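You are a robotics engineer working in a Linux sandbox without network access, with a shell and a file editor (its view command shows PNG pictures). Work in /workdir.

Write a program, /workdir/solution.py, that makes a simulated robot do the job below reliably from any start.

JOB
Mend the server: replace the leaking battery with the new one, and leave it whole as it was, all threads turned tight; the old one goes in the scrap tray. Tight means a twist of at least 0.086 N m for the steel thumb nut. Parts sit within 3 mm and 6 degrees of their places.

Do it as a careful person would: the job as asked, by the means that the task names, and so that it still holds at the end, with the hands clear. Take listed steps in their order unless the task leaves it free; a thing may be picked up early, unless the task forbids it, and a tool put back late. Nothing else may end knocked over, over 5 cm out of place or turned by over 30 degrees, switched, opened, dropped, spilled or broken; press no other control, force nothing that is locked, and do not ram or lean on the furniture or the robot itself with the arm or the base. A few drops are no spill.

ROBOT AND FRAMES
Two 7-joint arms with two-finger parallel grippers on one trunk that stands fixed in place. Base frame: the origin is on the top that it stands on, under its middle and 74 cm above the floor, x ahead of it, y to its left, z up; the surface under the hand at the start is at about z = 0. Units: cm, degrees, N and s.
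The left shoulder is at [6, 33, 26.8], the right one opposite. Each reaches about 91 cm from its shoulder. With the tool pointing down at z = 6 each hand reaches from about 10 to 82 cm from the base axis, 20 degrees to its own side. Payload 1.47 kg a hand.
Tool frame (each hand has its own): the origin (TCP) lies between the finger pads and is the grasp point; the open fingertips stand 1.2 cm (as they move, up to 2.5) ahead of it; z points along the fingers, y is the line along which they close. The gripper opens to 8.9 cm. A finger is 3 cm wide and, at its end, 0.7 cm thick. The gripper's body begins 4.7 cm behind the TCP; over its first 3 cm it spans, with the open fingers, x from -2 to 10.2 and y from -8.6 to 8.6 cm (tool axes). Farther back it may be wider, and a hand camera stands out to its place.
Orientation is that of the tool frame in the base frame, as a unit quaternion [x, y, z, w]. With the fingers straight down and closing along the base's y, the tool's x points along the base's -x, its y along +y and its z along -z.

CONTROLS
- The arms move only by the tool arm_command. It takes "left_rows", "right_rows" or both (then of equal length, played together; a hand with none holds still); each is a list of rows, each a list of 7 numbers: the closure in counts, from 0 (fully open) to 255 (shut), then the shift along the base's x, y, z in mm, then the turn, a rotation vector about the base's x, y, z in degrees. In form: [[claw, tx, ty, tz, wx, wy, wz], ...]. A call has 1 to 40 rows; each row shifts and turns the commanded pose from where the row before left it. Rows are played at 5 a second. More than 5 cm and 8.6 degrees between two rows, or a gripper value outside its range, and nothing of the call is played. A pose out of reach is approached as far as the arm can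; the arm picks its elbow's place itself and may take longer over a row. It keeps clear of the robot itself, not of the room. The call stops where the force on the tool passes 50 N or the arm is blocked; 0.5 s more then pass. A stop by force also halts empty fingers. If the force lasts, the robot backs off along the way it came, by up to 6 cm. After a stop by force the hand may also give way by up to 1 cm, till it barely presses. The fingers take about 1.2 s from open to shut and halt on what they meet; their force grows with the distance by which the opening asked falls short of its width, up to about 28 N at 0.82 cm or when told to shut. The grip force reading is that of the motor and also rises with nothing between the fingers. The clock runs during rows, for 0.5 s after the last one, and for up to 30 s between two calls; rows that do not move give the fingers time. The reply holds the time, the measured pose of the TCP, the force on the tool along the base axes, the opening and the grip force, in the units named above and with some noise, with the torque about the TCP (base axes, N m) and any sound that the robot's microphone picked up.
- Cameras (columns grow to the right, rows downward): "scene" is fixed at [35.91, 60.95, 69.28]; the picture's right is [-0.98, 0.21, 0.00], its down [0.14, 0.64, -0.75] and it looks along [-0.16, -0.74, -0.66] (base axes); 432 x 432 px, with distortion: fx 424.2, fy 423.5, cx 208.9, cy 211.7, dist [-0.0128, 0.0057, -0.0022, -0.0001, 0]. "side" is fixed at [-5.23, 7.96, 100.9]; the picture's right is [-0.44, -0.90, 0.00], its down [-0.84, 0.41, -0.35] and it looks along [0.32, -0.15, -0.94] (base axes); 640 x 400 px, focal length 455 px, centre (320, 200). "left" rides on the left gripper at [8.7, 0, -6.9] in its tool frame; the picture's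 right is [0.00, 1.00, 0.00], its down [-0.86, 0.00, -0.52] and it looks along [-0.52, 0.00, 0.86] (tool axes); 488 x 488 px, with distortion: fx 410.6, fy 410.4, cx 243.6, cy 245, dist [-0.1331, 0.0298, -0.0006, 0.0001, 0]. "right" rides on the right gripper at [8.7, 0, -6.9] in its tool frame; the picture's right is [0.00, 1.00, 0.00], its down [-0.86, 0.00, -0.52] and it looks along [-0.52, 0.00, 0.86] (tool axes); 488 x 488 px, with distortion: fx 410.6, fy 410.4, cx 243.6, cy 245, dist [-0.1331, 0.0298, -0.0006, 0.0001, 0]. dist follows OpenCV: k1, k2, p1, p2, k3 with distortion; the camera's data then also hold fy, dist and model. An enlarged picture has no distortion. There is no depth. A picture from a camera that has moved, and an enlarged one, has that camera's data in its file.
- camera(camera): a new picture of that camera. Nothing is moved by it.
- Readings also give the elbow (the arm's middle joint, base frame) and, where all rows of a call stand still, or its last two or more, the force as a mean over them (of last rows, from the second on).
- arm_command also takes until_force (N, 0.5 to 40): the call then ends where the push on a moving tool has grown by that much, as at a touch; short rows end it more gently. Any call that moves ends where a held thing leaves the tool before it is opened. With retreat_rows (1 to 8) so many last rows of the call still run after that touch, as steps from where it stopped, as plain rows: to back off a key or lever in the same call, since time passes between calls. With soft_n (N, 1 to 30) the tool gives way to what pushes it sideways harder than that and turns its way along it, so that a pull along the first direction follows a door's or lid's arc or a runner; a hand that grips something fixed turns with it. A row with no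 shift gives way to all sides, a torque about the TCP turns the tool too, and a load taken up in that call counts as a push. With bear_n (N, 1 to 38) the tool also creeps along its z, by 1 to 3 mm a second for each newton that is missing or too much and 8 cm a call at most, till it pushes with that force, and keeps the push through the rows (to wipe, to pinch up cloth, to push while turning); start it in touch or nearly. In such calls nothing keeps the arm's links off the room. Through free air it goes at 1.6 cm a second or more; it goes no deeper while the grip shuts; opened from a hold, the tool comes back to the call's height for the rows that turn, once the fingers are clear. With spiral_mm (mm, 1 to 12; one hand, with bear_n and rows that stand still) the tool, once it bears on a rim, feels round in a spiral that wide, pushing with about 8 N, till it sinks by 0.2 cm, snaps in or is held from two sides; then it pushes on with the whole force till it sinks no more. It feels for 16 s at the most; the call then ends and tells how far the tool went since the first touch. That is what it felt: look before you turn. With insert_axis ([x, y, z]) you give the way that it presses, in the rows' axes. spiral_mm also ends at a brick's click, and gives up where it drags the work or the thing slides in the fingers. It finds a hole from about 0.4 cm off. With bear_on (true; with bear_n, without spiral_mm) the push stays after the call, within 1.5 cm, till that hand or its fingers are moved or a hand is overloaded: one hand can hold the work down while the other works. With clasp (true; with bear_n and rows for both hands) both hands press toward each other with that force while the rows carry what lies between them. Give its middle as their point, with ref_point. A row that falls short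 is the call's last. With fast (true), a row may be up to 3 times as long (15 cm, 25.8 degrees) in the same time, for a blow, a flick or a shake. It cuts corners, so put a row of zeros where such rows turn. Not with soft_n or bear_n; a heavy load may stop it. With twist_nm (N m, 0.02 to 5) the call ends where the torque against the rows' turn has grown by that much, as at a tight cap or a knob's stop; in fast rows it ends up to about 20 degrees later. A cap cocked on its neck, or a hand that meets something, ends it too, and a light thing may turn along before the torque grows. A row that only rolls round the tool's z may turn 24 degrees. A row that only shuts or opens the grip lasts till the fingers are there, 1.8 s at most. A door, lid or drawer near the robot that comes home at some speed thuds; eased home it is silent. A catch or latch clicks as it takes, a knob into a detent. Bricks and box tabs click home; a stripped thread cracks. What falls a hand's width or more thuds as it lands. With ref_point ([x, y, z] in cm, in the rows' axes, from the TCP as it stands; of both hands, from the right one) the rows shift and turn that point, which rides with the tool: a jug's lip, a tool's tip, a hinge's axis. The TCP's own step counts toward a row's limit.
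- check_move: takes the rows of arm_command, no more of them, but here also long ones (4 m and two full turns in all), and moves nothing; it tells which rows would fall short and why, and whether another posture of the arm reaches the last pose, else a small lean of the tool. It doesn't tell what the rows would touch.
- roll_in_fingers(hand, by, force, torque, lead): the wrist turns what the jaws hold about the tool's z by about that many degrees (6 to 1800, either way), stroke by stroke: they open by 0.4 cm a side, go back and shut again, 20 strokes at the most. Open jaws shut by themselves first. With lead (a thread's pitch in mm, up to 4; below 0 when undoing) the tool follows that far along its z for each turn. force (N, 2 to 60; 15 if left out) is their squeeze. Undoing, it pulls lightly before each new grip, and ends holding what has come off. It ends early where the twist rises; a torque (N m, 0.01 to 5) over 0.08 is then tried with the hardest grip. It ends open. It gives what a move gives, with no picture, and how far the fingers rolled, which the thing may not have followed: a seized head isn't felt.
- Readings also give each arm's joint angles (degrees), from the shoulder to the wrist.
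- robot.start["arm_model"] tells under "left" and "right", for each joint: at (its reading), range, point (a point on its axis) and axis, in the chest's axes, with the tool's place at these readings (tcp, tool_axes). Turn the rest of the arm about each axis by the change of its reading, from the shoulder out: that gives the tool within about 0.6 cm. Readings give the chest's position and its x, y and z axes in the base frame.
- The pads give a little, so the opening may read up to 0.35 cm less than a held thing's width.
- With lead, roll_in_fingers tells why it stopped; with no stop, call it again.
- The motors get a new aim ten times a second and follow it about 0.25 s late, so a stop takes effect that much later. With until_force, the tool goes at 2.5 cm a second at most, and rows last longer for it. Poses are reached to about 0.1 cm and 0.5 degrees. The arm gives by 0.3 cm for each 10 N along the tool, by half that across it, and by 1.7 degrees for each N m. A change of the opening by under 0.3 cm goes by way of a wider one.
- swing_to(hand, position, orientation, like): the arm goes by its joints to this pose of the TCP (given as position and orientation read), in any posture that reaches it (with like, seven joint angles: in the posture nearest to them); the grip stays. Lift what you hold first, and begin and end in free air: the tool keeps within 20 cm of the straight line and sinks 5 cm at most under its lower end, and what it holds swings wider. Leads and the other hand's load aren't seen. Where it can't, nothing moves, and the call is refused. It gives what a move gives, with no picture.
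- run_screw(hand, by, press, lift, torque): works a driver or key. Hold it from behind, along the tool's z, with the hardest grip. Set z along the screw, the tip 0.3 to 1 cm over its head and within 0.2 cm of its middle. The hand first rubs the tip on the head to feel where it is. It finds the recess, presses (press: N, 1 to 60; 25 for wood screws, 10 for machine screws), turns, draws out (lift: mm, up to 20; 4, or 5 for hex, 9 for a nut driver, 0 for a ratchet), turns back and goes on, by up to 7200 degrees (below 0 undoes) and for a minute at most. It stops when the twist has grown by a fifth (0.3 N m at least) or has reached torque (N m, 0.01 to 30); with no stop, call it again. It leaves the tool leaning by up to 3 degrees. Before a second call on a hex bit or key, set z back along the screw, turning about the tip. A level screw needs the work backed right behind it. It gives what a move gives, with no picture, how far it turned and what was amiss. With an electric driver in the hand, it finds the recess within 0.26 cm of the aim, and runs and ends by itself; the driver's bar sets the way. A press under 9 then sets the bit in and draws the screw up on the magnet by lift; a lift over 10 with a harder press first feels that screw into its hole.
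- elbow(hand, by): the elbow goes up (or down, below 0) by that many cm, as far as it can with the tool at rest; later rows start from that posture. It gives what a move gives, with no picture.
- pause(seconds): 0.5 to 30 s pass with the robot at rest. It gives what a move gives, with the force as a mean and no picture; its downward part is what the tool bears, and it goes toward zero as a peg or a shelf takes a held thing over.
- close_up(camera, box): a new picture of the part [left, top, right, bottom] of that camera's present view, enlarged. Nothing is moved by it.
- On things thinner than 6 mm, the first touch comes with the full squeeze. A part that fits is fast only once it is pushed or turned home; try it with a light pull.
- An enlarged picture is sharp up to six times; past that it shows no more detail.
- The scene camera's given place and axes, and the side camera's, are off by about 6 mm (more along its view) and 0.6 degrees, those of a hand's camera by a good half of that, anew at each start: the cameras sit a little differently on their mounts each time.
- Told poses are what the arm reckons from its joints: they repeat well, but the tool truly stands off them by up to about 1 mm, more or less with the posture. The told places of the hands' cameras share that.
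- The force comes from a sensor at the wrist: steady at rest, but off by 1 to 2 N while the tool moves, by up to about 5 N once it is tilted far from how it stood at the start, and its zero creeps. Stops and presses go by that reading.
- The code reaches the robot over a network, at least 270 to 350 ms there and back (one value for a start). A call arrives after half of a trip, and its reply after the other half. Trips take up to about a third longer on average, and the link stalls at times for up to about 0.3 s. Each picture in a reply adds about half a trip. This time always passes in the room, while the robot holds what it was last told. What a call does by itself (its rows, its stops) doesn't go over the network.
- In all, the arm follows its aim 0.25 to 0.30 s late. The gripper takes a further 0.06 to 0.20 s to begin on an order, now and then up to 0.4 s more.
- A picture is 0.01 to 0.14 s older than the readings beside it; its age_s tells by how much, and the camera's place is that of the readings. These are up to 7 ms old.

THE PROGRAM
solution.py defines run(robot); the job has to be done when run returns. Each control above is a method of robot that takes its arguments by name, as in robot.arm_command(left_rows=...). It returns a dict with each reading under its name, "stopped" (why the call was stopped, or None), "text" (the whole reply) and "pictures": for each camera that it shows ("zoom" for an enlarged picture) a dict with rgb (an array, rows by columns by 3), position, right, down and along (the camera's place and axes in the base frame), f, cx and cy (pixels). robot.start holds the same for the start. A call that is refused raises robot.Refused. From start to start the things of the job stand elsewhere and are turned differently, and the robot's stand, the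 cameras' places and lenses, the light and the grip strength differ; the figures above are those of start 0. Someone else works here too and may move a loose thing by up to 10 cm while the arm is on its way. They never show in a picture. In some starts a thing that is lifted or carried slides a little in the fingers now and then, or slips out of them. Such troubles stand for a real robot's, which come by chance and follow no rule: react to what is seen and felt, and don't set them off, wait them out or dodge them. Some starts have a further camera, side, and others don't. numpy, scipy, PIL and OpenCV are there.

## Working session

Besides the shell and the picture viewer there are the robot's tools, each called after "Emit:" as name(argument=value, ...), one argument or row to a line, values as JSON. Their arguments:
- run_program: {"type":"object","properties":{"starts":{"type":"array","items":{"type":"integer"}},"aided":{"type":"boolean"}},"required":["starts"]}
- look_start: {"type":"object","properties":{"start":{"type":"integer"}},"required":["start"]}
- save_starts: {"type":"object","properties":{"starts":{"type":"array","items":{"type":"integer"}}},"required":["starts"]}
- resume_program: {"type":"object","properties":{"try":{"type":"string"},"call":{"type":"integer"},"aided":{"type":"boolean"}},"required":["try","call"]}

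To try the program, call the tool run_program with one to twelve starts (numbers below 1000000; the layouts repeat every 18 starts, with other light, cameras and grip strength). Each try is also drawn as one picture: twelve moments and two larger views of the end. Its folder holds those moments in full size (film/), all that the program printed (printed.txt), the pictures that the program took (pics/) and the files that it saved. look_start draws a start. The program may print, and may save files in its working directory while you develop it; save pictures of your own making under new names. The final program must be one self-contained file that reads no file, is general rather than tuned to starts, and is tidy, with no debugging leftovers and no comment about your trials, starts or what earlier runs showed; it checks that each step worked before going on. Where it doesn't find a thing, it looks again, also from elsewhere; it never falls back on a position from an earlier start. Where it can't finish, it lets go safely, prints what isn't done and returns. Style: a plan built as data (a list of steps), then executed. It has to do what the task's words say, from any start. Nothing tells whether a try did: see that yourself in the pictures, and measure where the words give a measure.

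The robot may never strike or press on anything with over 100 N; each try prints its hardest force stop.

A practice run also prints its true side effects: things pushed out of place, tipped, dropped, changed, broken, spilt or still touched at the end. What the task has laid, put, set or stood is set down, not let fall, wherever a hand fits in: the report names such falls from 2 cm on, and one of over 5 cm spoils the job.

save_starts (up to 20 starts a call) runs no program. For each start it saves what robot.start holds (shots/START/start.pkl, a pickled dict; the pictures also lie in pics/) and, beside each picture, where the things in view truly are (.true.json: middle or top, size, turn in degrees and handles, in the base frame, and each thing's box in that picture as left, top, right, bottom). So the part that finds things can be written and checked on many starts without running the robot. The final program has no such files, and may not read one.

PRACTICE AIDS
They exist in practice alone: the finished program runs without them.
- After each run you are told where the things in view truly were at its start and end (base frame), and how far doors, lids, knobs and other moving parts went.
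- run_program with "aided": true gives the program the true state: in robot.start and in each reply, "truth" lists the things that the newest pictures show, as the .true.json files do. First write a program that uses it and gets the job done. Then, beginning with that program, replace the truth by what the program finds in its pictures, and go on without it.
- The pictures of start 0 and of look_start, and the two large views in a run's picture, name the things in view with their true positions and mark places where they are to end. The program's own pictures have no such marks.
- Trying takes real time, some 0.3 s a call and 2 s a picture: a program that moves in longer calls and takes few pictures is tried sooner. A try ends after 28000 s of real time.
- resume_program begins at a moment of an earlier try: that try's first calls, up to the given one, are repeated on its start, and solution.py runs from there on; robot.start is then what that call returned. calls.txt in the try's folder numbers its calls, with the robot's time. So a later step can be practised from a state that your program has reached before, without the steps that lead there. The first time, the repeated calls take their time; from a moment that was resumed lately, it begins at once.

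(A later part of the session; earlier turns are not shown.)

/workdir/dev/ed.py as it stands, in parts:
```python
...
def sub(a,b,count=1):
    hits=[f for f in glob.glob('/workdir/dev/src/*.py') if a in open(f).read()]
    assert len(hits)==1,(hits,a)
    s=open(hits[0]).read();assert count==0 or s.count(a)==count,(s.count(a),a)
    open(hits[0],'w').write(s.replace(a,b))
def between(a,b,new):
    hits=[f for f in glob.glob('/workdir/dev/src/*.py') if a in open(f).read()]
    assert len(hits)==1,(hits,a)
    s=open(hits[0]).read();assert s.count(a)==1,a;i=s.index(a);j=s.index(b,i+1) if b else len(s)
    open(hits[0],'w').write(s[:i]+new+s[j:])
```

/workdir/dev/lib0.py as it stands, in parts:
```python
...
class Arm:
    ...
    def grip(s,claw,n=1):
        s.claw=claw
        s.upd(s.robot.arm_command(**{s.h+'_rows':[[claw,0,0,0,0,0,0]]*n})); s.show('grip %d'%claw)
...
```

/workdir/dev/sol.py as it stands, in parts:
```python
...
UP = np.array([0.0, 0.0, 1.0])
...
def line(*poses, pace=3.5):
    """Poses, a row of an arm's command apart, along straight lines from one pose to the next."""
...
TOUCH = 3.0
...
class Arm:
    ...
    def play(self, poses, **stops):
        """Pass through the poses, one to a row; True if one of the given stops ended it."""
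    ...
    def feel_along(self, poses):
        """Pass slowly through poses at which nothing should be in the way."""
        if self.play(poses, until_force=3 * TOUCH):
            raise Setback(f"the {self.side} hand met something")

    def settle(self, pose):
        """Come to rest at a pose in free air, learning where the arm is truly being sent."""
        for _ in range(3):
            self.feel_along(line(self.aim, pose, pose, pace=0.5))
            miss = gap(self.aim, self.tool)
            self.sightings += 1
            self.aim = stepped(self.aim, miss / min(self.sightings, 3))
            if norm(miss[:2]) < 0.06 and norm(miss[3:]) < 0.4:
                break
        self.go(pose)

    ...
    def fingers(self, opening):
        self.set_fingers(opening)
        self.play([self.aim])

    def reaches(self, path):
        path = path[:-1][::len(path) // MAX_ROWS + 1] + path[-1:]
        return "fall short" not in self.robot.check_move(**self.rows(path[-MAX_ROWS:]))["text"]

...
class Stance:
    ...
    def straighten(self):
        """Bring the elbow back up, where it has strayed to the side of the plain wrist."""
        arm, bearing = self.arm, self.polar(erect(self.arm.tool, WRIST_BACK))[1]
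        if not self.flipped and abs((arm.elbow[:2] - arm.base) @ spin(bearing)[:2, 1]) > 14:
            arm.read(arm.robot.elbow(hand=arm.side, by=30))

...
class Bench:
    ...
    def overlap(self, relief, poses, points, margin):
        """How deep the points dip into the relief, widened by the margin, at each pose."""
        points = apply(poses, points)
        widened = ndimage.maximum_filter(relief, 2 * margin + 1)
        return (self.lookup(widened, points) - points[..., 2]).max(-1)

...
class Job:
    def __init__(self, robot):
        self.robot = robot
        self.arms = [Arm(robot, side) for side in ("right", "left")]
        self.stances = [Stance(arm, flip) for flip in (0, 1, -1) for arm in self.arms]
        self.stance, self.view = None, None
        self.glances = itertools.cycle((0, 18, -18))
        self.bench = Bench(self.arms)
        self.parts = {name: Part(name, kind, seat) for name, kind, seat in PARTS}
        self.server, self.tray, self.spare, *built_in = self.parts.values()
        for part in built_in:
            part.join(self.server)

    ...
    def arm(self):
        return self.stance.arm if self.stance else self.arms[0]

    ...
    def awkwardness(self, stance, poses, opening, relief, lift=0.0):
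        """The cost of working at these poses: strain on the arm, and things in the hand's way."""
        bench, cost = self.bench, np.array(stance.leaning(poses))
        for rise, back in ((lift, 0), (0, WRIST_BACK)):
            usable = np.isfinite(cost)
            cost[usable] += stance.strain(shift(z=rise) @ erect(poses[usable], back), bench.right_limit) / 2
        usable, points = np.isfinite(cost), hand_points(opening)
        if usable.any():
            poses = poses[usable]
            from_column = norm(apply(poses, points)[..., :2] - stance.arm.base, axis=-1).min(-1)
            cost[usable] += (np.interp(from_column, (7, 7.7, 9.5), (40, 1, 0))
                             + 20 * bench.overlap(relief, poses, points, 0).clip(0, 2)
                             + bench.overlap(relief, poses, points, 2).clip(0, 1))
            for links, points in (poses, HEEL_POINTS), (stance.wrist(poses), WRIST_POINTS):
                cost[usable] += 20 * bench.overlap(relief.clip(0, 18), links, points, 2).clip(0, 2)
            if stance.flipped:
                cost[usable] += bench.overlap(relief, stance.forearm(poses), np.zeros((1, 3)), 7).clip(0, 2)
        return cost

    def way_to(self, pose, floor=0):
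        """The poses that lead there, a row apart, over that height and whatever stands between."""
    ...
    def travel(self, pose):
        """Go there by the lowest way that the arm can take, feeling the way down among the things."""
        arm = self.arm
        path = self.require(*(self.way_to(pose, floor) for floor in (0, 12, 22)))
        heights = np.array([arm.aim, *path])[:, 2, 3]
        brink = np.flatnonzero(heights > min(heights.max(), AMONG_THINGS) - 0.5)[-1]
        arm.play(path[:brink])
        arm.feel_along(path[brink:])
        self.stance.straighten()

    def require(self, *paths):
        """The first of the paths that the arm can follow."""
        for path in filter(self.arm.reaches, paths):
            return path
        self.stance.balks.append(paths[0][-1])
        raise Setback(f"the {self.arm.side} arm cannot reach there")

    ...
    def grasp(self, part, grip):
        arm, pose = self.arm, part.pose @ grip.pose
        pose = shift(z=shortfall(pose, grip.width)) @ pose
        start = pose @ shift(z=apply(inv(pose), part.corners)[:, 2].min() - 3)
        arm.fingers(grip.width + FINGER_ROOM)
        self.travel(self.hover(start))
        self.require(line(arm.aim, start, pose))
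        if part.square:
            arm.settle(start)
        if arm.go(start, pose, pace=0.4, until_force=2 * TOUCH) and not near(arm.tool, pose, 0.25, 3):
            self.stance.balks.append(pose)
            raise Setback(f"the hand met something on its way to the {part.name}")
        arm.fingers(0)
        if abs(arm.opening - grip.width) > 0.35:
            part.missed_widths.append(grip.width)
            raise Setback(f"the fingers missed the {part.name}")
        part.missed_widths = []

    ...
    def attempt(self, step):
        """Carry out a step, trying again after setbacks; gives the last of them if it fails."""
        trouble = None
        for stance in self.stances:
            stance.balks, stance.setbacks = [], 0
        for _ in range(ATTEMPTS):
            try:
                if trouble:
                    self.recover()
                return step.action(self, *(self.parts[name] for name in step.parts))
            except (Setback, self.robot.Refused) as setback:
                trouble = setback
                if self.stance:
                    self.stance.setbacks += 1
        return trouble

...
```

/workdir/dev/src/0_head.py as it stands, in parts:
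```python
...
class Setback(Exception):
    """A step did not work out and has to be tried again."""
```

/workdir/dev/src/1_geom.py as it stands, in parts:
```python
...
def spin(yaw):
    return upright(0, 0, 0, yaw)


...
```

```bash
cd /workdir/dev; cat ed.py; python - <<'E'
from ed import *
sub('''        path = self.require(*(self.way_to(pose, floor) for floor in (0, 12, 22)))
''','''        path = self.require(*(self.way_to(pose, floor) for floor in (0, 12, 22)[self.bumped:]))
''')
sub('''        arm.feel_along(path[brink:])
        self.stance.straighten()
''','''        if arm.play(path[brink:], until_force=3 * TOUCH):
            self.bumped = True
            self.stance.balks.append(pose)
            raise Setback(f"the {arm.side} hand met something")
        self.stance.straighten()
''')
sub('''        self.stance, self.view = None, None
''','''        self.stance, self.view, self.bumped = None, None, False
''')
sub('''        trouble = None
        for stance in self.stances:
''','''        trouble, self.bumped = None, False
        for stance in self.stances:
''')
sub('''        arm.fingers(0)
        if abs(arm.opening - grip.width) > 0.35:
            part.missed_widths.append(grip.width)
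            raise Setback(f"the fingers missed the {part.name}")
''','''        for opening in sorted({0, max(grip.width - 1.5, 0)}, reverse=True):
            arm.fingers(opening)
            if abs(arm.opening - grip.width) > 0.35:
                part.missed_widths.append(grip.width)
                raise Setback(f"the fingers missed the {part.name}")
''')
sub("spin(bearing)[:2, 1]) > 14:","spin(bearing)[:2, 1]) > 10:")
E
grep -n "feel_along" src/*.py; cat src/0_head.py src/1_geom.py src/2_shapes.py
```

```text
import glob
def sub(a,b,count=1):
    hits=[f for f in glob.glob('/workdir/dev/src/*.py') if a in open(f).read()]
    assert len(hits)==1,(hits,a)
    s=open(hits[0]).read();assert count==0 or s.count(a)==count,(s.count(a),a)
    open(hits[0],'w').write(s.replace(a,b))
def between(a,b,new):
    hits=[f for f in glob.glob('/workdir/dev/src/*.py') if a in open(f).read()]
    assert len(hits)==1,(hits,a)
    s=open(hits[0]).read();assert s.count(a)==1,a;i=s.index(a);j=s.index(b,i+1) if b else len(s)
    open(hits[0],'w').write(s[:i]+new+s[j:])
src/4_arm.py:137:    def feel_along(self, poses):
src/4_arm.py:145:            self.feel_along(line(self.aim, pose, pose, pace=0.5))
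"""Replace the leaking battery of the server and build the server up again.

The server is a stack of parts on two rods, held down by two thumb nuts. Things are found by
their colours and then measured by laying their outlines on the hand cameras' pictures. PLAN, at
the end of this file, lists the steps; each one checks its result and is tried again if it fails.
Lengths are in cm and angles in degrees; a pose is a 4 x 4 matrix.
"""
import itertools
from collections import namedtuple
from functools import cache, cached_property

import cv2
import numpy as np
from numpy.linalg import inv, norm
from scipy import ndimage
from scipy.spatial.transform import Rotation

UP = np.array([0.0, 0.0, 1.0])


class Setback(Exception):
    """A step did not work out and has to be tried again."""


# ---------------------------------------------------------------------------- geometry

def frame(rotation=None, origin=(0, 0, 0)):
    pose = np.eye(4)
    pose[:3, 3] = origin
    if rotation is not None:
        pose[:3, :3] = rotation
    return pose


def shift(x=0.0, y=0.0, z=0.0):
    return frame(origin=(x, y, z))


def twist(step):
    """The pose for a shift and a rotation vector, six numbers in all."""
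    return frame(cv2.Rodrigues(np.radians(np.asarray(step[3:], float)))[0], step[:3])


def untwist(pose):
    return np.r_[pose[:3, 3], Rotation.from_matrix(pose[:3, :3]).as_rotvec(degrees=True)]


def upright(x, y, z, yaw):
    """A level pose, or a stack of them if arrays are given."""
    cos, sin = np.cos(np.radians(yaw)), np.sin(np.radians(yaw))
    cells = np.broadcast_arrays(cos, -sin, 0, x, sin, cos, 0, y, 0, 0, 1, z, 0, 0, 0, 1)
    return np.stack(cells, -1).reshape(*cells[0].shape, 4, 4)


def spin(yaw):
    return upright(0, 0, 0, yaw)


def hanging(x, y, z, yaw):
    """The tool with its fingers straight down and its camera toward yaw."""
    return upright(x, y, z, yaw) @ np.diag([1.0, -1.0, -1.0, 1.0])


def apply(poses, points):
    """The points as moved by a pose, or by each of a stack of poses."""
    return np.asarray(points, float) @ poses[..., :3, :3].swapaxes(-1, -2) + poses[..., None, :3, 3]


def yaw_of(poses):
    return np.degrees(np.arctan2(poses[..., 1, 0], poses[..., 0, 0]))


def erect(poses, back=0.0):
    """The tool with its fingers turned straight down about a point that far behind the TCP."""
    x, y, z = np.moveaxis(poses[..., :3, 3] - back * (poses[..., :3, 2] + UP), -1, 0)
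    yaw = np.arctan2(poses[..., 1, 0] + poses[..., 0, 1], poses[..., 0, 0] - poses[..., 1, 1])
    return hanging(x, y, z, np.degrees(yaw))


def wrap(angle):
    return (angle + 180) % 360 - 180


def at_height(pose, z):
    return shift(z=z - pose[2, 3]) @ pose


def gap(a, b):
    """Shift and rotation vector, in base axes, that lead from pose a to pose b."""
    return untwist(frame(b[:3, :3] @ a[:3, :3].T, b[:3, 3] - a[:3, 3]))


def stepped(pose, step):
    return frame(twist(step)[:3, :3] @ pose[:3, :3], pose[:3, 3] + step[:3])


def line(*poses, pace=3.5):
    """Poses, a row of an arm's command apart, along straight lines from one pose to the next."""
    path = []
    for start, end in zip(poses, poses[1:]):
        step = gap(start, end)
        count = int(max(norm(step[:3]) / pace, norm(step[3:]) / 8.2)) + 1
        path += [stepped(start, step * (i + 1) / count) for i in range(count)]
    return path


def near(a, b, distance, angle):
    step = gap(a, b)
    return norm(step[:3]) <= distance and norm(step[3:]) <= angle


def span(low, high, pitch):
    return np.linspace(low, high, int(np.ceil(abs(high - low) / pitch - 1e-6)) + 1)


def around(reach, pitch):
    count = int(np.ceil(reach / pitch - 1e-6))
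    return np.arange(-count, count + 1) * pitch


def grid(*axes):
    return np.stack(np.meshgrid(*axes, indexing="ij"), -1).reshape(-1, len(axes)).astype(float)


def sample(image, pixels):
    """The image's values at pixels of any shape, zero outside of it."""
    flat = pixels.reshape(-1, 2).astype(np.float32)
    padded = np.r_[flat, np.zeros((1024 - len(flat) % 1024, 2), np.float32)].reshape(-1, 1024, 2)
    values = cv2.remap(image, padded, None, cv2.INTER_LINEAR).reshape(-1, *image.shape[2:])
    return values[:len(flat)].reshape(pixels.shape[:-1] + image.shape[2:])


# ---------------------------------------------------------------------------- the things

ROD_X = 5.5
ROD_TOP = 8.7
THREAD_LEAD = 0.08
THREAD_LENGTH = 0.49
THREAD_ANGLE = THREAD_LENGTH / THREAD_LEAD * 360
EDGE_PITCH = 0.25
FINGER_ROOM = 1.4
NUT_WIDTH = 2.15
ALONG_X, ALONG_Z = (0, 0, 90), (90, 0, 0)

Grip = namedtuple("Grip", "pose width cost exact")


class Prism:
    """An upright convex prism.

    One without height is a mark on a top face, such as a hole; with less, on an underside.
    """

    def __init__(self, outline, low, high, weight=1.0, colour=None):
        self.outline, self.low, self.high = np.array(outline, float), low, high
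        self.weight, self.colour = weight, colour
        self.corners = np.array([(*corner, z) for corner in self.outline for z in (low, high)])
        sides = np.roll(self.outline, -1, 0) - self.outline
        lengths = norm(sides, axis=1)
        along = np.c_[sides / lengths[:, None], np.zeros(len(sides))]
        out = np.cross(along, UP)
        self.normals = np.r_[out, [UP, -UP]]
        self.offsets = np.r_[(out[:, :2] * self.outline).sum(1), high, -low]
        self.caps = [(high, UP), (low, -UP)] if high > low else [(high, UP if high == low else -UP)]
        edges = []
        for i, corner in enumerate(self.outline):
            count = int(np.ceil(lengths[i] / EDGE_PITCH))
            share = weight * np.sqrt(lengths[i] / count / EDGE_PITCH)
            for (z, cap), t in itertools.product(self.caps, (np.arange(count) + 0.5) / count):
                edges.append([*(corner + t * sides[i]), z, *along[i], *cap,
                              *out[i] * (high > low), share])
            count = int((high - low) / EDGE_PITCH + 0.3)
            for t in (np.arange(count) + 0.5) / max(count, 1):
                edges.append([*corner, low + t * (high - low), *UP, *out[i - 1], *out[i], weight])
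        # Each row: a point on an edge, its direction, the normals of its two faces, a weight.
        self.edges = np.array(edges if weight else []).reshape(-1, 13)

    def moved(self, offset):
        return Prism(self.outline + offset[:2], self.low + offset[2], self.high + offset[2],
                     self.weight)

    def depth(self, points):
        """How far inside the prism the points are; negative outside."""
        return (self.offsets - points @ self.normals.T).min(-1)

    def skin(self, pitch):
        """Points on the prism's faces, each with a normal as long as the area that it stands for."""
        def cells(length):
            count = max(np.ceil(length / pitch), 1)
            return (np.arange(count) + 0.5) / count

        low, size, height = self.outline.min(0), np.ptp(self.outline, axis=0), self.high - self.low
        cap = low + grid(*map(cells, size)) * size
        rows = [[*point, z, *out * size.prod() / len(cap)] for point in cap
                for z, out in self.caps if self.depth(np.r_[point, z]) > -0.02]
        for corner, end, out in zip(self.outline, np.roll(self.outline, -1, 0), self.normals):
            wall = grid(cells(norm(end - corner)), cells(height))
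            rows += [[*corner + along * (end - corner), self.low + up * height,
                      *out * norm(end - corner) * height / len(wall)] for along, up in wall if height > 0]
        return np.array(rows)

    def hides(self, points, eye):
        """Which of the points lie behind this prism, as seen from the eye."""
        if self.high <= self.low:
            return np.zeros(len(points), bool)
        room = self.offsets - 0.02 - points @ self.normals.T
        rate = (eye - points) @ self.normals.T
        reach = room / np.where(np.abs(rate) < 1e-9, 1e-9, rate)
        enter = np.where(rate <= -1e-9, reach, 0).max(1).clip(0)
        leave = np.where(rate > -1e-9, reach, 1).min(1).clip(None, 1)
        return enter < leave


def slab(length, width, low, high, x=0.0, y=0.0, weight=1.0, colour=None):
    corners = np.array([(-1, -1), (1, -1), (1, 1), (-1, 1)]) * (length / 2, width / 2)
    return Prism(corners + (x, y), low, high, weight, colour)


def post(radius, low, high, x=0.0, weight=1.0, colour=None):
    angles = np.linspace(0, 2 * np.pi, 20, endpoint=False)
    return Prism(radius * np.c_[np.cos(angles), np.sin(angles)] + (x, 0), low, high, weight, colour)


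def at_rods(radius, low, high, weight=1.0):
    return [post(radius, low, high, x, weight) for x in (-ROD_X, ROD_X)]


def field(length, width, z, hole=(0, 0), x=0.0, y=0.0):
    """Points that fill a level rectangle but for a hole in its middle."""
    pitch = min(0.4, length / 6)
    points = grid(span(-length / 2, length / 2, pitch), span(-width / 2, width / 2, pitch), [z])
    return points[(2 * np.abs(points[:, :2]) >= hole).any(1)] + (x, y, 0)


def inside(bodies, points):
    """How deep the points lie in any of the (pose, prisms) pairs; negative outside."""
    return np.max([prism.depth(local) for pose, prisms in bodies
                   for local in [apply(inv(pose), points)] for prism in prisms], axis=0)


def wireframe(prisms, sparseness):
    """Every so many-th of the points on the prisms' edges."""
    return np.concatenate([prism.edges[::sparseness, :3] for prism in prisms])


def fingertip(opening):
    """How far the fingertips stand ahead of the TCP."""
    return np.sqrt(5.5 ** 2 - (opening / 2 - 0.9) ** 2) - 3.0


@cache
def closing_hand(width):
    """Prisms, in the tool's frame, round the room that a hand takes up to close on that width."""
    tip, inner, outer = fingertip(width), width / 2 + 0.3, (width + FINGER_ROOM) / 2
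    fingers = [slab(wide, outer + thick - inner, tip - back, tip - front, y=side * (outer + thick + inner) / 2)
               for wide, thick, front, back in ((2.6, 0.9, 0, 2), (3, 1.8, 2, 4.5), (3.6, 3.4, 4.5, 9))
               for side in (-1, 1)]
    return [*fingers, slab(4, 8, -8, -4.7), slab(8, 8, -18, -8), slab(8, 4, -10, -4.7, x=6.5)]


def clash(poses, width, bodies):
    """How deep a hand that closes on that width cuts into (pose, prisms) pairs, at each pose."""
    hand = closing_hand(width)
    theirs = np.concatenate([apply(pose, wireframe(prisms, 2)) for pose, prisms in bodies])
    return np.maximum(inside(bodies, apply(poses, wireframe(hand, 3))).max(-1),
                      inside([(np.eye(4), hand)], apply(inv(poses), theirs)).max(-1))


def holds(point, width, turns=(0, 180), cost=0.0):
    """Exact grips from straight above that close on that width, with the fingertips at the point."""
    return [Grip(hanging(*point[:2], point[2] + fingertip(width), turn), width, cost, True) for turn in turns]


def pinches(point, width, turn=(0, 0, 0)):
    """Makeshift grips from all round a line through the point: the y axis, after the given turn."""
    return [Grip(twist([*point, *turn]) @ spin(side) @ twist([0, 0, 0, 0, pitch, 0])
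                 @ hanging(along, 0, fingertip(width) - depth, 0), width, 3 + 2 * abs(along), False)
            for side in (0, 180) for pitch in range(0, 360, 30)
            for along, depth in ((0, 0.75), (-0.75, 0.45), (0.75, 0.45))]


class Kind:
    """The build of a thing, in a frame at the middle of its underside.

    patches are (colour, points) pairs to find it by. On its way down into the server it first
    meets its guides at the height entry over its seat. It stays standing after each quarter turn
    about one of the axes in tumbles.
    """

    def __init__(self, prisms, patches, grips=(), entry=0.0, tumbles="y"):
        self.prisms, self.patches, self.entry = prisms, patches, entry
        self.holds = [grip for grip in grips if grip.exact]
        self.pinches = [grip for grip in grips if not grip.exact]
        self.corners = np.concatenate([prism.corners for prism in prisms])
        self.size = np.ptp(self.corners, axis=0)
        self.round = len(prisms[0].outline) > 4
        self.middle = shift(*prisms[0].corners.mean(0))
        self.bulk = grid(*(span(min(ends), max(ends), 2.2) for ends in self.corners.T))
        turns = [frame(Rotation.from_euler(axis, angle, degrees=True).as_matrix())
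                 for axis in tumbles for angle in (90, 180, 270)]
        self.rests = [shift(z=-apply(pose, self.corners)[:, 2].min()) @ pose
                      for pose in [np.eye(4), *turns] @ inv(self.middle)]

    def grounded(self, pose):
        """The pose, set exactly upright on the bench if it is about so."""
        level = upright(*(pose @ self.middle)[:2, 3], 0, yaw_of(pose))
        strays = norm(apply(pose, self.corners) - apply(level, self.corners), axis=1)
        return level if strays.max() < 0.4 and abs(pose[2, 3]) < 0.25 else pose

    @cached_property
    def grips(self):
        """The holds, and those pinches that the thing's own shape leaves room for."""
        return self.holds + [grip for grip in self.pinches
                             if clash(grip.pose, grip.width, [(np.eye(4), self.prisms)]) < -0.05]

    @cached_property
    def skins(self):
        """The coloured faces that no other prism covers, as (colour, skin) pairs."""
        skins = []
        for prism in self.prisms:
            if prism.colour:
                skin = prism.skin(np.sqrt(self.size[0] * self.size[1:].sum()) / 8)
                outside = skin[:, :3] + 0.05 * skin[:, 3:] / norm(skin[:, 3:], axis=1)[:, None]
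                covers = [other.depth(outside) > -0.04 for other in self.prisms if other is not prism]
                skins.append((prism.colour, skin[~np.any(covers, axis=0)]))
        return skins


BATTERY_GRIPS = (holds((0, 0, 0.95), 3.7) + pinches((0, 0, 0.95), 3.7)
                 + pinches((0, 0, 0.95), 7, ALONG_X) + pinches((0, 0, 0.95), 1.9, ALONG_Z))
BASE = Kind(
    [slab(13.2, 6.4, 0.9, 1), slab(13.2, 6.4, 0, 0.9, weight=0.2),
     *at_rods(0.25, 1, 8.3), *at_rods(0.14, 8.55, ROD_TOP),
     *(slab(7.6, 0.2, 1, 1.65, y=y) for y in (-2.05, 2.05)),
     *(slab(0.2, 4.3, 1, 1.65, x=x) for x in (-3.7, 3.7))],
    [("grey", field(12.6, 5.8, 1, (8.2, 4.9))), ("dark", field(7.5, 4.2, 1.4, (7.3, 4))),
     ("not grey", field(15.6, 8.8, 1, (14, 7.2)))])
OLD_BATTERY = Kind(
    [slab(6.88, 3.62, 0.06, 1.86, colour="olive"),
     slab(5.4, 3.6, 1.9, 1.9, x=-0.7, weight=0, colour="brown"),
     slab(1.4, 3.6, 1.9, 1.9, x=2.7, weight=0, colour="blue")],
    [("blue", field(0.8, 3, 1.9, (9, 1.4), x=2.8)), ("brown", field(4.6, 3, 1.9, x=-0.8)),
     ("not blue", field(9, 5.7, 1.9, (8, 4.7)))],
    BATTERY_GRIPS, entry=0.7, tumbles="x")
NEW_BATTERY = Kind(
    [slab(7, 3.7, 0, 1.88, colour="blue"), slab(4.3, 2.12, 1.9, 1.9, colour="pale")],
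    [("blue", field(6.4, 3.1, 1.9, (4.9, 2.7))), ("pale", field(3.6, 1.4, 1.9)),
     ("not blue", field(9, 5.7, 1.9, (8, 4.7)))],
    BATTERY_GRIPS, entry=0.7, tumbles="x")
CLAMP = Kind(
    [slab(9.95, 1.8, 2.1, 2.8, colour="orange"),
     *at_rods(0.54, 0, 2.8, 0.5), *at_rods(0.31, 2.8, 2.8),
     *(slab(0.6, 1.8, 0, 2.1, x=x, weight=0.3, colour="orange") for x in (-4.7, 4.7))],
    [("orange", field(11, 1.2, 2.8)), ("not orange", field(14, 4, 2.8, (12.8, 2.8)))],
    holds((0, 0, 2.05), 1.8) + pinches((0, 0, 2.3), 1.8) + pinches((0, 0, 2.45), 0.7, ALONG_Z)
    + pinches((-5.22, 0, 0.8), 1.64, ALONG_X) + pinches((5.22, 0, 0.8), 1.64, ALONG_X),
    entry=7.7, tumbles="x")
MAIN_BOARD = Kind(
    [slab(12.2, 5.6, 0.4, 0.56, colour="green"), *at_rods(0.54, 0, 2.2), *at_rods(0.31, 2.2, 2.2),
     slab(2.95, 3, 0.56, 2, y=0.8, weight=0.5),
     *(slab(1.5, 1.7, 0.56, 1.9, x=x, y=-1.95, weight=0.5) for x in (-3, -1.2, 2.65))],
    [("green", field(11.6, 5, 0.56, (8.2, 9))), ("green", field(8, 2.6, 0.56, (4, 9), y=1.2)),
     ("not green", field(14.6, 8, 0.56, (13, 6.4)))],
    holds((0, 0.8, 0.8), 3, (-90, 90)) + holds((0, 0, 0.1), 5.6, cost=3) + pinches((0, 0, 0.6), 5.6)
    + pinches((0, 0.8, 1.6), 3, ALONG_X) + pinches((0, 0.8, 1.2), 1.6, ALONG_Z),
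    entry=4.9)
DRIVE_BOARD = Kind(
    [slab(12.2, 4, 0.2, 0.36, colour="purple"), *at_rods(0.54, 0, 1.6), *at_rods(0.31, 1.6, 1.6),
     slab(7.2, 2.2, 0.36, 1.33, colour="dark")],
    [("purple", field(11.6, 3.4, 0.36, (7.8, 2.9))), ("dark", field(6.6, 1.6, 1.3)),
     ("not purple", field(14.6, 6.4, 0.36, (13, 4.8)))],
    holds((0, 0, 0.5), 2.2) + pinches((0, 0, 1.25), 2.2) + pinches((0, 0, 0.77), 1.13, ALONG_Z)
    + [grip for grip in pinches((0, 0, 0.3), 4) if grip.pose[2, 2] > -0.6],
    entry=2.7)
COVER = Kind(
    [slab(13.2, 6.4, 0, 6.8, colour="grey"), slab(3.94, 1.16, 8.75, 9.48, colour="dark"),
     *at_rods(0.31, 6.8, 6.8),
     *(slab(0.55, 1.16, 6.8, 8.75, x=x, weight=0.5) for x in (-1.45, 1.45))],
    [("pale", field(12.4, 5.6, 6.8, (6, 3.6))), ("dark", field(3.2, 0.5, 9.3)),
     ("not pale", field(16, 9.2, 6.8, (14.2, 7.4)))],
    holds((0, 0, 7.8), 1.2) + pinches((0, 0, 8.8), 1.2) + pinches((0, 0, 9), 3.94, ALONG_X)
    + pinches((0, 0, 2), 6.4),
    entry=1.1, tumbles="xy")
NUT = Kind(
    [post(1.09, 0.3, 1.3, weight=0.5, colour="grey"), post(0.62, 0, 0.3, weight=0.5),
     post(1.09, 1.3, 1.3), post(0.31, 1.3, 1.3, weight=2, colour="dim"),
     post(1.09, 0.3, 0.29), post(0.62, 0, -0.01, weight=0.5),
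     post(0.31, 0, -0.01, weight=2, colour="dim")],
    [("grey", field(1.4, 1.4, 1.3, (0.9, 0.9))), ("dim", field(0.2, 0.2, 1.3)),
     ("not grey", field(3.6, 3.6, 1.3, (2.8, 2.8)))],
    holds((0, 0, 0.32), NUT_WIDTH, range(0, 360, 45)) + pinches((0, 0, 0.65), 1.3, ALONG_Z)
    + [grip for yaw in (0, 45, 90, 135) for grip in pinches((0, 0, 0.8), NUT_WIDTH, (0, 0, yaw))],
    entry=0.9)
TRAY = Kind(
    [slab(12.7, 9.7, 0, 2.9), slab(12.1, 9.1, 2.9, 2.9, weight=0.2)],
    [("red", field(12.2, 9.2, 2.9, (8, 5))), ("not red", field(16, 13, 2.9, (14, 11)))])
TRAY_WALLS = [*(slab(12.7, 0.3, 0, 2.9, y=y) for y in (-4.7, 4.7)),
              *(slab(0.3, 9.7, 0, 2.9, x=x) for x in (-6.2, 6.2)), slab(12.7, 9.7, 0, 0.3)]

ROUNDED = OLD_BATTERY, NEW_BATTERY

# Patches that tell front from back: window and stripe, the side without ports, the longer line.
FRONT_MARKS = {
    COVER: [("dark", grid(span(-3.8, 3.8, 0.4), [-3.2], span(3.6, 4.6, 0.3))),
            ("orange", grid(span(-2, 2, 0.2), [-3.2], (1.6, 1.7, 1.8)))],
    MAIN_BOARD: [("green", field(6.2, 1.0, 1.9, (5, 9), y=1.6))],
    NEW_BATTERY: [("dim", grid([*span(-1.7, -1.1, 0.06), *span(1.1, 1.7, 0.06)],
                               span(-0.65, -0.25, 0.1), [1.9]))],
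}


class Part:
    """A thing of the job. While it sits in the server, its pose follows the server's."""

    def __init__(self, name, kind, seat=None):
        self.name, self.kind, self.seat = name, kind, seat
        self.seated = [prism.moved(seat[:3, 3]) for prism in kind.prisms] if seat is not None else []
        self.place, self.host, self.stack, self.missed_widths = None, None, [], []
        self.lost, self.examined, self.undone = False, False, 0.0

    @property
    def pose(self):
        if self.host:
            return self.host.pose @ self.seat @ shift(z=self.undone)
        return self.place

    @property
    def prisms(self):
        return self.kind.prisms + [prism for part in self.stack for prism in part.seated]

    @property
    def height(self):
        return max(prism.high for prism in self.prisms)

    @property
    def body(self):
        return self.pose, TRAY_WALLS if self.kind is TRAY else self.prisms

    @property
    def corners(self):
        return apply(self.pose, np.concatenate([prism.corners for prism in self.prisms]))

    @property
    def middle(self):
        return (self.pose @ self.kind.middle)[:3, 3]

    @property
    def stands(self):
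        """Whether it stands upright on the bench."""
        return not self.lost and self.kind.grounded(self.pose)[2, 3] == 0

    @property
    def square(self):
        """Whether it stands or sits so that its pose can be told exactly."""
        return bool(self.host) or self.stands

    @property
    def face(self):
        """The kind of the part that shows from above, and its pose in this thing's frame."""
        wide = [part for part in self.stack if part.kind.size[0] > 2 * ROD_X]
        return (wide[-1].kind, wide[-1].seat) if wide else (self.kind, np.eye(4))

    def found(self, pose, before):
        """Note where it is; of its two ways round, that is taken which is closer to the pose before."""
        turned = before is not None and np.trace((inv(before) @ pose)[:2, :2]) < 0
        self.place, self.lost, self.undone = pose @ spin(180 * turned), False, 0.0
        self.examined = self.examined and near(self.place, before, np.inf, 45)
        if self.kind.round:
            x, y = (UP if abs(pose[2, 2]) < 0.9 else before[:3, 0]) @ pose[:3, :2]
            self.place = pose @ spin(np.degrees(np.arctan2(y, x)))

    def join(self, host, undone=0.0):
        self.host, self.undone = host, undone
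        host.stack.append(self)

    def leave(self):
        if self.host:
            self.host.stack.remove(self)
            self.place, self.host, self.examined = self.pose, None, True
```

```bash
cd /workdir/dev; python - <<'E'
from ed import *
sub('''        for opening in sorted({0, max(grip.width - 1.5, 0)}, reverse=True):
            arm.fingers(opening)
            if abs(arm.opening - grip.width) > 0.35:
                part.missed_widths.append(grip.width)
                raise Setback(f"the fingers missed the {part.name}")
''','''        if not arm.shuts_on(grip.width):
            part.missed_widths.append(grip.width)
            raise Setback(f"the fingers missed the {part.name}")
''')
sub('''    def reaches(self, path):
''','''    def shuts_on(self, width):
        """Shut the fingers, if they find that width: from far apart, their tips would run into the bench."""
        for opening in [width - 1.5, 0] if width > 4 else [0]:
            self.fingers(opening)
            if abs(self.opening - width) > 0.35:
                return False
        return True

    def reaches(self, path):
''')
between('''    def feel_along(self, poses):''','''    def settle(self''','''    def bumps(self, poses):
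        """Pass slowly through poses at which nothing should be in the way; True if something is."""
        return self.play(poses, until_force=3 * TOUCH)

''')
sub('''            self.feel_along(line(self.aim, pose, pose, pace=0.5))
''','''            if self.bumps(line(self.aim, pose, pose, pace=0.5)):
                raise Setback(f"the {self.side} hand met something")
''')
sub("if arm.play(path[brink:], until_force=3 * TOUCH):","if arm.bumps(path[brink:]):")
sub('''                             + 20 * bench.overlap(relief, poses, points, 0).clip(0, 2)
''','''                             + 20 * bench.overlap(relief, poses, np.r_[points, points - 4 * UP], 0).clip(0, 2)
''')
E
cat src/3_see.py src/3b_locate.py
```

```text
# ---------------------------------------------------------------------------- seeing

FAINT_EDGE = 0.05
RIBS = 1.5
ON_BENCH = (1, 1, 0.03, 0.1, 0.1, 5)
LEVEL = (1, 1, 1, 0.1, 0.1, 5)
ANY_WAY = (1, 1, 1, 10, 10, 10)
MOUNT_SLACK = (0.4, 0.4, 0.4, 0.4, 0.4, 0.4)

BENCH_TINTS = np.array([(0.12, 0.03), (0.085, 0.25)])

# Colours by greenness, warmth and lightness, all three on a log scale.
COLOURS = {
    "mat": lambda g, w, light: (abs(g - 0.16) < 0.085) & (abs(w - 0.03) < 0.09) & (light > 3.7),
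    "wood": lambda g, w, light: (abs(g - 0.11) < 0.065) & (abs(w - 0.31) < 0.15) & (light > 4.2),
    "pale": lambda g, w, light: (abs(g - 0.02) < 0.055) & (abs(w - 0.03) < 0.11) & (light > 4.75),
    "grey": lambda g, w, light: (abs(g - 0.02) < 0.055) & (abs(w - 0.03) < 0.11) & (light > 4.1),
    "dark": lambda g, w, light: light < 4.45,
    "dim": lambda g, w, light: cv2.morphologyEx(light, cv2.MORPH_BLACKHAT, np.ones((21, 21))) > 0.1,
    "purple": lambda g, w, light: (g < -0.07) & (w < 0.08),
    "green": lambda g, w, light: (g > 0.21) & (w < 0.05) & (w > -g),
    "orange": lambda g, w, light: (w > 0.18) & (g < 0.55 * w * w) & (g > -0.28 * w),
    "brown": lambda g, w, light: (w > 0.14) & (g > 0),
    "olive": lambda g, w, light: (w > 0.25) & (g > 0.42 * w) & (light < 4.9),
    "red": lambda g, w, light: (w > 0.22) & (g < -0.22 * w),
    "blue": lambda g, w, light: (w < -0.11) & (abs(g) < -0.55 * w),
}


class View:
    """One picture with its camera; mount corrects the camera's told pose, and cast its colours."""

    def __init__(self, picture, mount=np.eye(4), cast=None):
        self.rgb = np.asarray(picture["rgb"], np.float32)
        axes = np.array([picture["right"], picture["down"], picture["along"]], float).T
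        self.told = frame(Rotation.from_matrix(axes).as_matrix(), picture["position"])
        self.mount, self.cast = mount, cast
        self.focal = np.array([picture["f"], picture.get("fy", picture["f"])], float)
        self.centre = np.array([picture["cx"], picture["cy"]], float)
        self.lens = np.array(picture.get("dist", np.zeros(5)), float)
        self.clear = np.pad(np.ones(np.subtract(self.rgb.shape[:2], 6), np.float32), 3)

    @property
    def pose(self):
        return self.told @ self.mount

    @cached_property
    def tone(self):
        return np.log(cv2.GaussianBlur(self.rgb, (0, 0), 0.7) + 60)

    @cached_property
    def grain(self):
        """At each pixel, the normal of the edge there with its angle doubled; zero off edges."""
        dx, dy = (cv2.Sobel(self.tone, -1, *order) / 8 for order in ((1, 0), (0, 1)))
        doubled = np.dstack([(dx * dx - dy * dy).sum(2), 2 * (dx * dy).sum(2)])
        strength = (dx * dx + dy * dy).sum(2, keepdims=True)
        return cv2.GaussianBlur(doubled / (strength + FAINT_EDGE ** 2), (0, 0), 1.2)

    @property
    def tints(self):
        """Greenness, warmth and lightness."""
        red, green, blue = cv2.split(np.log(cv2.GaussianBlur(self.rgb, (0, 0), 1.2) + 10))
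        return green - (red + blue) / 2, (red - blue) / 2, (red + green + blue) / 3

    def colour(self, name):
        if name.startswith("not "):
            return 1 - self.colour(name[4:])
        green, warm, light = self.tints
        return COLOURS[name](green - self.cast[0], warm - self.cast[1], light).astype(np.float32)

    def project(self, points, pose=None):
        pose = self.pose if pose is None else pose
        local = (points - pose[:3, 3]) @ pose[:3, :3]
        depth = np.maximum(local[..., 2], 1e-3)
        x, y = (local[..., 0] / depth).clip(-9, 9), (local[..., 1] / depth).clip(-9, 9)
        k1, k2, p1, p2, k3 = self.lens
        r2 = np.minimum(x * x + y * y, 1.2)
        radial = 1 + r2 * (k1 + r2 * (k2 + r2 * k3))
        bent = np.stack([x * radial + 2 * p1 * x * y + p2 * (r2 + 2 * x * x),
                         y * radial + 2 * p2 * x * y + p1 * (r2 + 2 * y * y)], -1)
        return self.centre + self.focal * bent

    def mask(self, corners, margin):
        """Rule out the pixels covered by a convex body right in front of the camera."""
        hull = cv2.convexHull(self.project(corners).round().astype(np.int32))
        cv2.fillConvexPoly(self.clear, hull, 0)
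        cv2.polylines(self.clear, [hull], True, 0, 2 * margin)

    def shows(self, points, bodies=()):
        """Which points are in the picture and behind none of the (pose, prisms) pairs."""
        shown = sample(self.clear, self.project(points)) > 0.99
        for pose, prisms in bodies:
            local, eye = apply(inv(pose), points), (inv(pose) @ self.pose)[:3, 3]
            for prism in prisms:
                shown[shown] = ~prism.hides(local[shown], eye)
        return shown

    def outline(self, pose, prisms, others=()):
        """Points on a shape's outlines (in its frame), their weights, pixels and normals."""
        edges = np.concatenate([prism.edges for prism in prisms])
        sight = (inv(pose) @ self.pose)[:3, 3] - edges[:, :3]
        sight /= norm(sight, axis=1)[:, None]
        turning = ((sight * edges[:, 6:9]).sum(1) > 0) != ((sight * edges[:, 9:12]).sum(1) > 0)
        edges = edges[turning & (np.abs((sight * edges[:, 3:6]).sum(1)) < 0.96)]
        edges = edges[self.shows(apply(pose, edges[:, :3]), [(pose, prisms), *others])]
        pixels = self.project(apply(pose, edges[:, :3]))
        along = self.project(apply(pose, edges[:, :3] + 0.01 * edges[:, 3:6])) - pixels
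        along /= norm(along, axis=1)[:, None] + 1e-12
        return edges[:, :3], edges[:, 12], pixels, along[:, ::-1] * (1, -1)

    def nearest_edges(self, pixels, normals, reach):
        """For each pixel, the likeliest edge along its normal, and how clear that edge is."""
        offsets = around(reach + 1.5, 0.5)
        line = pixels[:, None] + offsets[:, None] * normals[:, None]
        line = line.clip(2, np.array(self.rgb.shape[1::-1]) - 3.0)
        sideways = (normals[:, ::-1] * (1, -1))[:, None]
        profile = sum(sample(self.tone, line + step * sideways) for step in (-1.3, 0, 1.3)) / 3
        slope = norm(profile[:, 2:] - profile[:, :-2], axis=2)
        before, here, after, offsets = slope[:, :-2], slope[:, 1:-1], slope[:, 2:], offsets[2:-2]
        clarity = ((here >= before) & (here > after)) * here ** 2 / (here ** 2 + FAINT_EDGE ** 2)
        best = (clarity * here ** 0.3 * np.exp(-1.5 * (offsets / reach) ** 2)).argmax(1)
        at = np.arange(len(best)), best
        bend = np.minimum(before[at] - 2 * here[at] + after[at], -1e-9)
        offset = offsets[best] + (0.25 * (before[at] - after[at]) / bend).clip(-0.25, 0.25)
        return pixels + offset[:, None] * normals, clarity[at]


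def colour_cast(views):
    """How far a camera shows the tints of the mat and the wood off their usual values."""
    casts = around(0.08, 0.005), around(0.16, 0.005)
    tints = np.concatenate([np.dstack(view.tints)[view.clear > 0][::7] for view in views])
    votes = 1
    for usual in BENCH_TINTS:
        counts, _ = np.histogramdd(tints[tints[:, 2] > 4, :2] - usual, casts)
        votes = votes * ndimage.gaussian_filter(counts, 3)
    return grid(*(edges[:-1] + 0.0025 for edges in casts))[votes.argmax()]


def sightings(views, thing, centre, radius):
    """Upright poses near the centre at which the views show the thing's colours, best first."""
    kind, seat = thing.face
    pitch = min(0.5, kind.size[0] / 12)
    steps = around(radius + kind.size[0], pitch)
    plane = grid(steps + centre[0], steps + centre[1], [seat[2, 3]]).reshape(len(steps), -1, 3)
    charts = []
    for colour, points in kind.patches:
        hits, looks = 0, 1e-3
        for view in views:
            layers = np.dstack([view.colour(colour) * view.clear, view.clear])
            seen = sample(layers, view.project(plane + UP * points[0, 2]))
            hits, looks = hits + seen[..., 0], looks + seen[..., 1]
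        charts.append(hits / looks)
    best, best_yaw = np.zeros(plane.shape[:2]), np.zeros(plane.shape[:2])
    for yaw in [0] if kind.round else range(0, 360, 6):
        score = 1
        for chart, (_, points) in zip(charts, kind.patches):
            cells = np.round(apply(spin(yaw), points)[:, :2] / pitch).astype(int)
            half = np.abs(cells).max()
            kernel = np.zeros((2 * half + 1, 2 * half + 1), np.float32)
            np.add.at(kernel, tuple((cells + half).T), 1 / len(cells))
            score = score * cv2.filter2D(chart, -1, kernel, borderType=cv2.BORDER_CONSTANT)
        best_yaw[score > best] = yaw
        best = np.maximum(best, score)
    peaks = np.argwhere((best == ndimage.maximum_filter(best, 13)) & (best > 0.06))
    peaks = sorted(map(tuple, peaks), key=lambda cell: -best[cell])
    return [upright(*plane[cell][:2], 0, best_yaw[cell]) for cell in peaks]


def best_trial(views, prisms, pose, trials, others=()):
    """Of some trial poses close to the given one, that which has most edges under its outlines."""
    trials, score = np.array(trials), 0
    for view in views:
        points, weights, _, normals = view.outline(pose, prisms, others)
        x, y = normals.T
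        grain = sample(view.grain, view.project(apply(trials, points)))
        score = score + (grain * np.c_[x * x - y * y, 2 * x * y]).sum(2) @ weights
    return trials[score.argmax()]


def fit(views, prisms, pose, slack, others=(), pivot=np.eye(4), reaches=(5, 4, 3, 2, 2)):
    """Lay a shape's outlines on the edges in the views; gives its pose and the share that agrees.

    slack is how far each of the six freedoms about the pivot may stray. With six more numbers,
    the mount of the views' camera is solved for as well.
    """
    home, unpivot, slack = pose @ pivot, inv(pivot), np.array(slack, float)
    state = np.r_[np.zeros(6), untwist(views[0].mount)][:len(slack)]

    def placed(trial):
        for view in views if len(trial) > 6 else ():
            view.mount = twist(trial[6:])
        return home @ twist(trial[:6]) @ unpivot

    def misses(trial_pose):
        return np.concatenate([((view.project(apply(trial_pose, points)) - found) * normals).sum(1)
                               for view, points, found, normals in matches])

    for reach in reaches:
        matches, weights, clarity = [], [], []
        for view in views:
            points, weight, pixels, normals = view.outline(pose, prisms, others)
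            found, clear = view.nearest_edges(pixels, normals, reach)
            matches.append((view, points, found, normals))
            weights, clarity = np.r_[weights, weight], np.r_[clarity, clear]
        if len(weights) < 20:
            return pose, 0.0
        miss = misses(pose)
        rates = np.array([misses(placed(state + nudge)) - miss
                          for nudge in np.eye(len(state)) * 1e-3]).T / 1e-3
        change = np.zeros(len(state))
        for tolerance in (0.6 * reach, 0.4 * reach, 0.3 * reach, 0.3 * reach):
            trust = weights * clarity / (1 + ((miss + rates @ change) / tolerance) ** 2) ** 2
            change = -np.linalg.solve(rates.T * trust @ rates + np.diag(slack ** -2.0),
                                      rates.T @ (trust * miss) + state / slack ** 2)
        state = state + change
        pose = placed(state)
    agreement = np.sqrt(clarity) * np.exp(-((miss + rates @ change) / 1.3) ** 2)
    bearing = weights * rates[:, :2].T ** 2
    return pose, (bearing @ agreement / bearing.sum(1)).min()


def match(views, thing, pose, reach, slack=ON_BENCH):
    """The exact pose of a thing that stands about there, and the share of it that agrees."""
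    pitch = 3.5 * min(norm(view.pose[:3, 3] - pose[:3, 3]) / view.focal[0] for view in views)
    turns = [0] if thing.kind.round else around(6, np.degrees(2 * pitch / thing.kind.size[0]))
    nudges = grid(around(reach, pitch), around(reach, pitch), [0], turns)
    pose = thing.kind.grounded(pose)
    level = frame(pose[:3, :3].T) @ spin(yaw_of(pose))
    pose = best_trial(views, thing.prisms, pose, pose @ level @ upright(*nudges.T) @ inv(level))
    return fit(views, thing.prisms, pose, slack, pivot=level)


def colour_share(views, thing, pose, patch, unseen):
    """How much of a patch on a thing at this pose has its colour; unseen if it is out of sight."""
    colour, points = patch
    points, bodies = apply(pose @ thing.face[1], points), [(pose, thing.prisms)]
    seen = np.concatenate([sample(view.colour(colour), view.project(points[view.shows(points, bodies)]))
                           for view in views])
    return seen.mean() if len(seen) > len(points) / 6 else unseen


def likeness(views, thing, pose):
    return colour_share(views, thing, pose, thing.face[0].patches[0], 0.0) if pose[2, 2] > 0.95 else 1.0


class Imprint:
    """How a thing looks in the fingers: the grain at points strewn about its visible edges."""

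    def __init__(self, view, pose, prisms):
        random = np.random.default_rng(0)
        points = np.concatenate([prism.edges[:, :3] for prism in prisms])
        points = points[view.shows(apply(pose, points), [(pose, prisms)])]
        points = np.resize(random.permutation(points), (1200, 3)) + random.normal(0, 0.07, (1200, 3))
        self.points = points[view.shows(apply(pose, points))]
        self.grain = sample(view.grain, view.project(apply(pose, self.points)))

    def mismatch(self, view, poses):
        grain = sample(view.grain, view.project(apply(poses, self.points)))
        return ((grain - self.grain) ** 2).sum((1, 2)) / ((grain ** 2 + self.grain ** 2).sum((1, 2)) + 1)


def settle_facing(views, thing):
    """Tell front from back in close views of a thing, unless that is known already."""
    if not thing.examined and thing.pose[2, 2] > 0.7:
        thing.place = max(thing.place, thing.place @ spin(180), key=lambda pose: sum(
            colour_share(views, thing, pose, mark, 0.35) for mark in FRONT_MARKS.get(thing.face[0], ())))
        thing.examined = True


class Search:
    """The search for a fallen thing that may lie any way up, among other (pose, prisms) pairs.

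    Many poses climb toward more evidence by random steps; the best few are then fitted.
    """

    def __init__(self, views, kind, others):
        self.views, self.kind, self.others = views, kind, others
        self.random = np.random.default_rng(int(views[-1].rgb.sum()))
        self.edges = self.random.permutation(np.concatenate([prism.edges for prism in kind.prisms]))[:200]
        self.charts = {}

    def chart(self, view, colour, blur):
        """A view's grain, or where it has more of a colour than there is round about; both blurred."""
        if (view, colour, blur) not in self.charts:
            if colour:
                chart, window = view.colour(colour), int(view.focal[0] * self.kind.size[0] / 10)
                chart = (chart - cv2.blur(chart, (window, window)).clip(0.4)) * view.clear
            else:
                chart = view.grain * view.clear[..., None] * np.hypot(1, blur / 2)
            self.charts[view, colour, blur] = cv2.GaussianBlur(chart.astype(np.float32), (0, 0), blur)
        return self.charts[view, colour, blur]

    def support(self, view, poses, points, along, blur):
        """For each pose, how well a view's grain runs in these directions at these points."""
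        pixels = view.project(apply(poses, points))
        x, y = np.moveaxis(view.project(apply(poses, points + 0.1 * along)) - pixels, -1, 0)
        grain = sample(self.chart(view, None, blur), pixels)
        return (grain[..., 0] * (y * y - x * x) - grain[..., 1] * 2 * x * y) / (x * x + y * y + 1e-9)

    def evidence(self, view, poses, blur):
        """How well a view bears out each pose, by outlines and colours, and by the ribs of a nut.

        A nut's steel mirrors the bench, so that it has its own colour only where it faces up.
        """
        points, along, *normals, weights = np.split(self.edges, (3, 6, 9, 12), axis=1)
        eyes = apply(inv(poses), [view.pose[:3, 3]])[:, 0]
        turning = np.not_equal(*(eyes @ normal.T > (points * normal).sum(1) for normal in normals))
        support = turning * self.support(view, poses, points, along, blur)
        score = np.ravel(support @ weights / (turning @ weights + 0.1 * weights.sum()))
        sizes = [np.sqrt(norm(skin[:, 3:], axis=1).sum()) for _, skin in self.kind.skins]
        for (colour, skin), size in zip(self.kind.skins, sizes):
            areas = (eyes @ skin[:, 3:].T).clip(0) / norm(eyes, axis=1)[:, None]
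            seen = sample(self.chart(view, colour, blur), view.project(apply(poses, skin[:, :3])))
            if self.kind.round:
                seen *= poses[:, 2, :3] @ skin[:, 3:].T > 0.7 * norm(skin[:, 3:], axis=1)
                seen += RIBS * (skin[:, 5] == 0) * self.support(view, poses, skin[:, :3], UP, blur)
            score += 3 * (areas * seen).sum(1) / size / sum(sizes)
        return score

    def scores(self, poses, blur):
        """The evidence for each pose in the views that show its place, if there is room for it."""
        middles = (poses @ self.kind.middle)[:, :3, 3]
        total, looks = np.zeros(len(poses)), 1.0
        for view in self.views:
            shown = view.shows(middles + UP * self.kind.size[2] / 2, self.others)
            for batch in np.array_split(np.flatnonzero(shown), shown.sum() // 500 + 1):
                total[batch] += self.evidence(view, poses[batch], blur)
            looks = looks + shown
        return total / looks * (inside(self.others, middles) < 0.15 * self.kind.size.min() - 0.5 * self.kind.round)

    def resting(self, poses):
        """One for poses at which the thing just touches something, less where it floats or sinks in."""
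        points = apply(poses, np.concatenate([prism.edges[:, :3] for prism in self.kind.prisms]))
        depth = np.maximum(-points[..., 2], inside(self.others, points).clip(None, 0.2)).max(1)
        return 1 / (1 + (depth / 0.3).clip(-2, 2) ** 2)

    def seeds(self, places, count=8000):
        """Poses to start from, over those of the places where the thing's colour shows."""
        kind, random = self.kind, self.random
        points = np.concatenate([np.c_[places, np.full(len(places), z)] for z in span(0.8, 11.8, 1)])
        if kind.round:
            depth = inside(self.others, points)
            points = points[(depth < 0) & ((points[:, 2] < 1) | (inside(self.others, points - 1.3 * UP) > 0))]
            points = np.repeat(points, 8, axis=0) + random.uniform(-0.5, 0.5, (8 * len(points), 3))
        shown = np.array([view.shows(points, self.others) for view in self.views])
        hits = [sample(self.chart(view, kind.skins[0][0], 4) + 0.4, view.project(points)) for view in self.views]
        if kind.round:
            hits = [hit.clip(0) + 2 * sample(cv2.blur(norm(view.grain, axis=2), (21, 21)), view.project(points))
                    for hit, view in zip(hits, self.views)]
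        odds = ((shown * hits).sum(0).clip(0) / (shown.sum(0) + 1)) ** 4 + 1e-9
        poses = upright(*random.choice(points, count, p=odds / odds.sum()).T, random.uniform(0, 360, count))
        poses[::2, :3, :3] = Rotation.random(count // 2, random_state=random).as_matrix()
        poses[:, :3, :3] = poses[:, :3, :3] @ random.choice(kind.rests, count)[:, :3, :3]
        return poses @ inv(kind.middle)

    def best(self, poses, count, blur):
        """The best of the poses that are unlike each other."""
        kept, scale = np.zeros((0, 4, 4)), (0, 0, 1, 1) if self.kind.round else (3, 3, 3, 1)
        for pose in poses[np.argsort(-self.scores(poses, blur))]:
            if len(kept) < count and (np.abs((kept - pose) * scale).max((1, 2)) > 1).all():
                kept = np.r_[kept, [pose]]
        return kept

    def climb(self, poses, stride, blur):
        """Move each pose by the best of some random steps."""
        kind, shape = self.kind, (1500 // len(poses), len(poses), 6)
        steps = self.random.normal(0, stride, shape) * (self.random.random(shape) < 0.5)
        steps[0] = 0
        turns = steps[..., 3:] * 2.5 / np.sqrt(kind.size @ kind.size - kind.size ** 2)
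        moves = upright(*np.moveaxis(steps, -1, 0)[:3], 0)
        moves[..., :3, :3] = Rotation.from_rotvec(turns.reshape(-1, 3)).as_matrix().reshape(*shape[:2], 3, 3)
        trials = poses @ kind.middle @ moves @ inv(kind.middle)
        scores = self.scores(trials.reshape(-1, 4, 4), blur).reshape(shape[:2])
        return trials[scores.argmax(0), range(len(poses))]

    def run(self, places, guesses=()):
        """The thing's pose, and the share of its outlines that agrees; less if it rests on nothing."""
        kind = self.kind
        flips = np.array([kind.middle @ np.diag([x, y, x * y, 1]) @ inv(kind.middle)
                          for x in (1, -1) for y in (1, -1)])
        poses, stride = self.seeds(places), 0.4 * np.sqrt(kind.size[0])
        for count, blur, variants in ((60, 4, 1), (24, 2.5, 1), (4, 1.5, 4)):
            poses = np.concatenate(self.best(np.array([*poses, *guesses]), count, blur)[:, None] @ flips[:variants])
            for _ in range(4):
                poses, stride = self.climb(poses, stride, blur), 0.82 * stride
        found = [fit(self.views, kind.prisms, pose, ANY_WAY, self.others, kind.middle)
                 for pose in [*self.best(poses, 6, 1), *guesses]]
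        poses, shares = map(np.array, zip(*found))
        resting = self.resting(poses)
        best = (self.scores(poses, 1) * np.sqrt(shares) * resting).argmax()
        return poses[best], shares[best] * (1 if resting[best] > 0.25 else 0.7)
```

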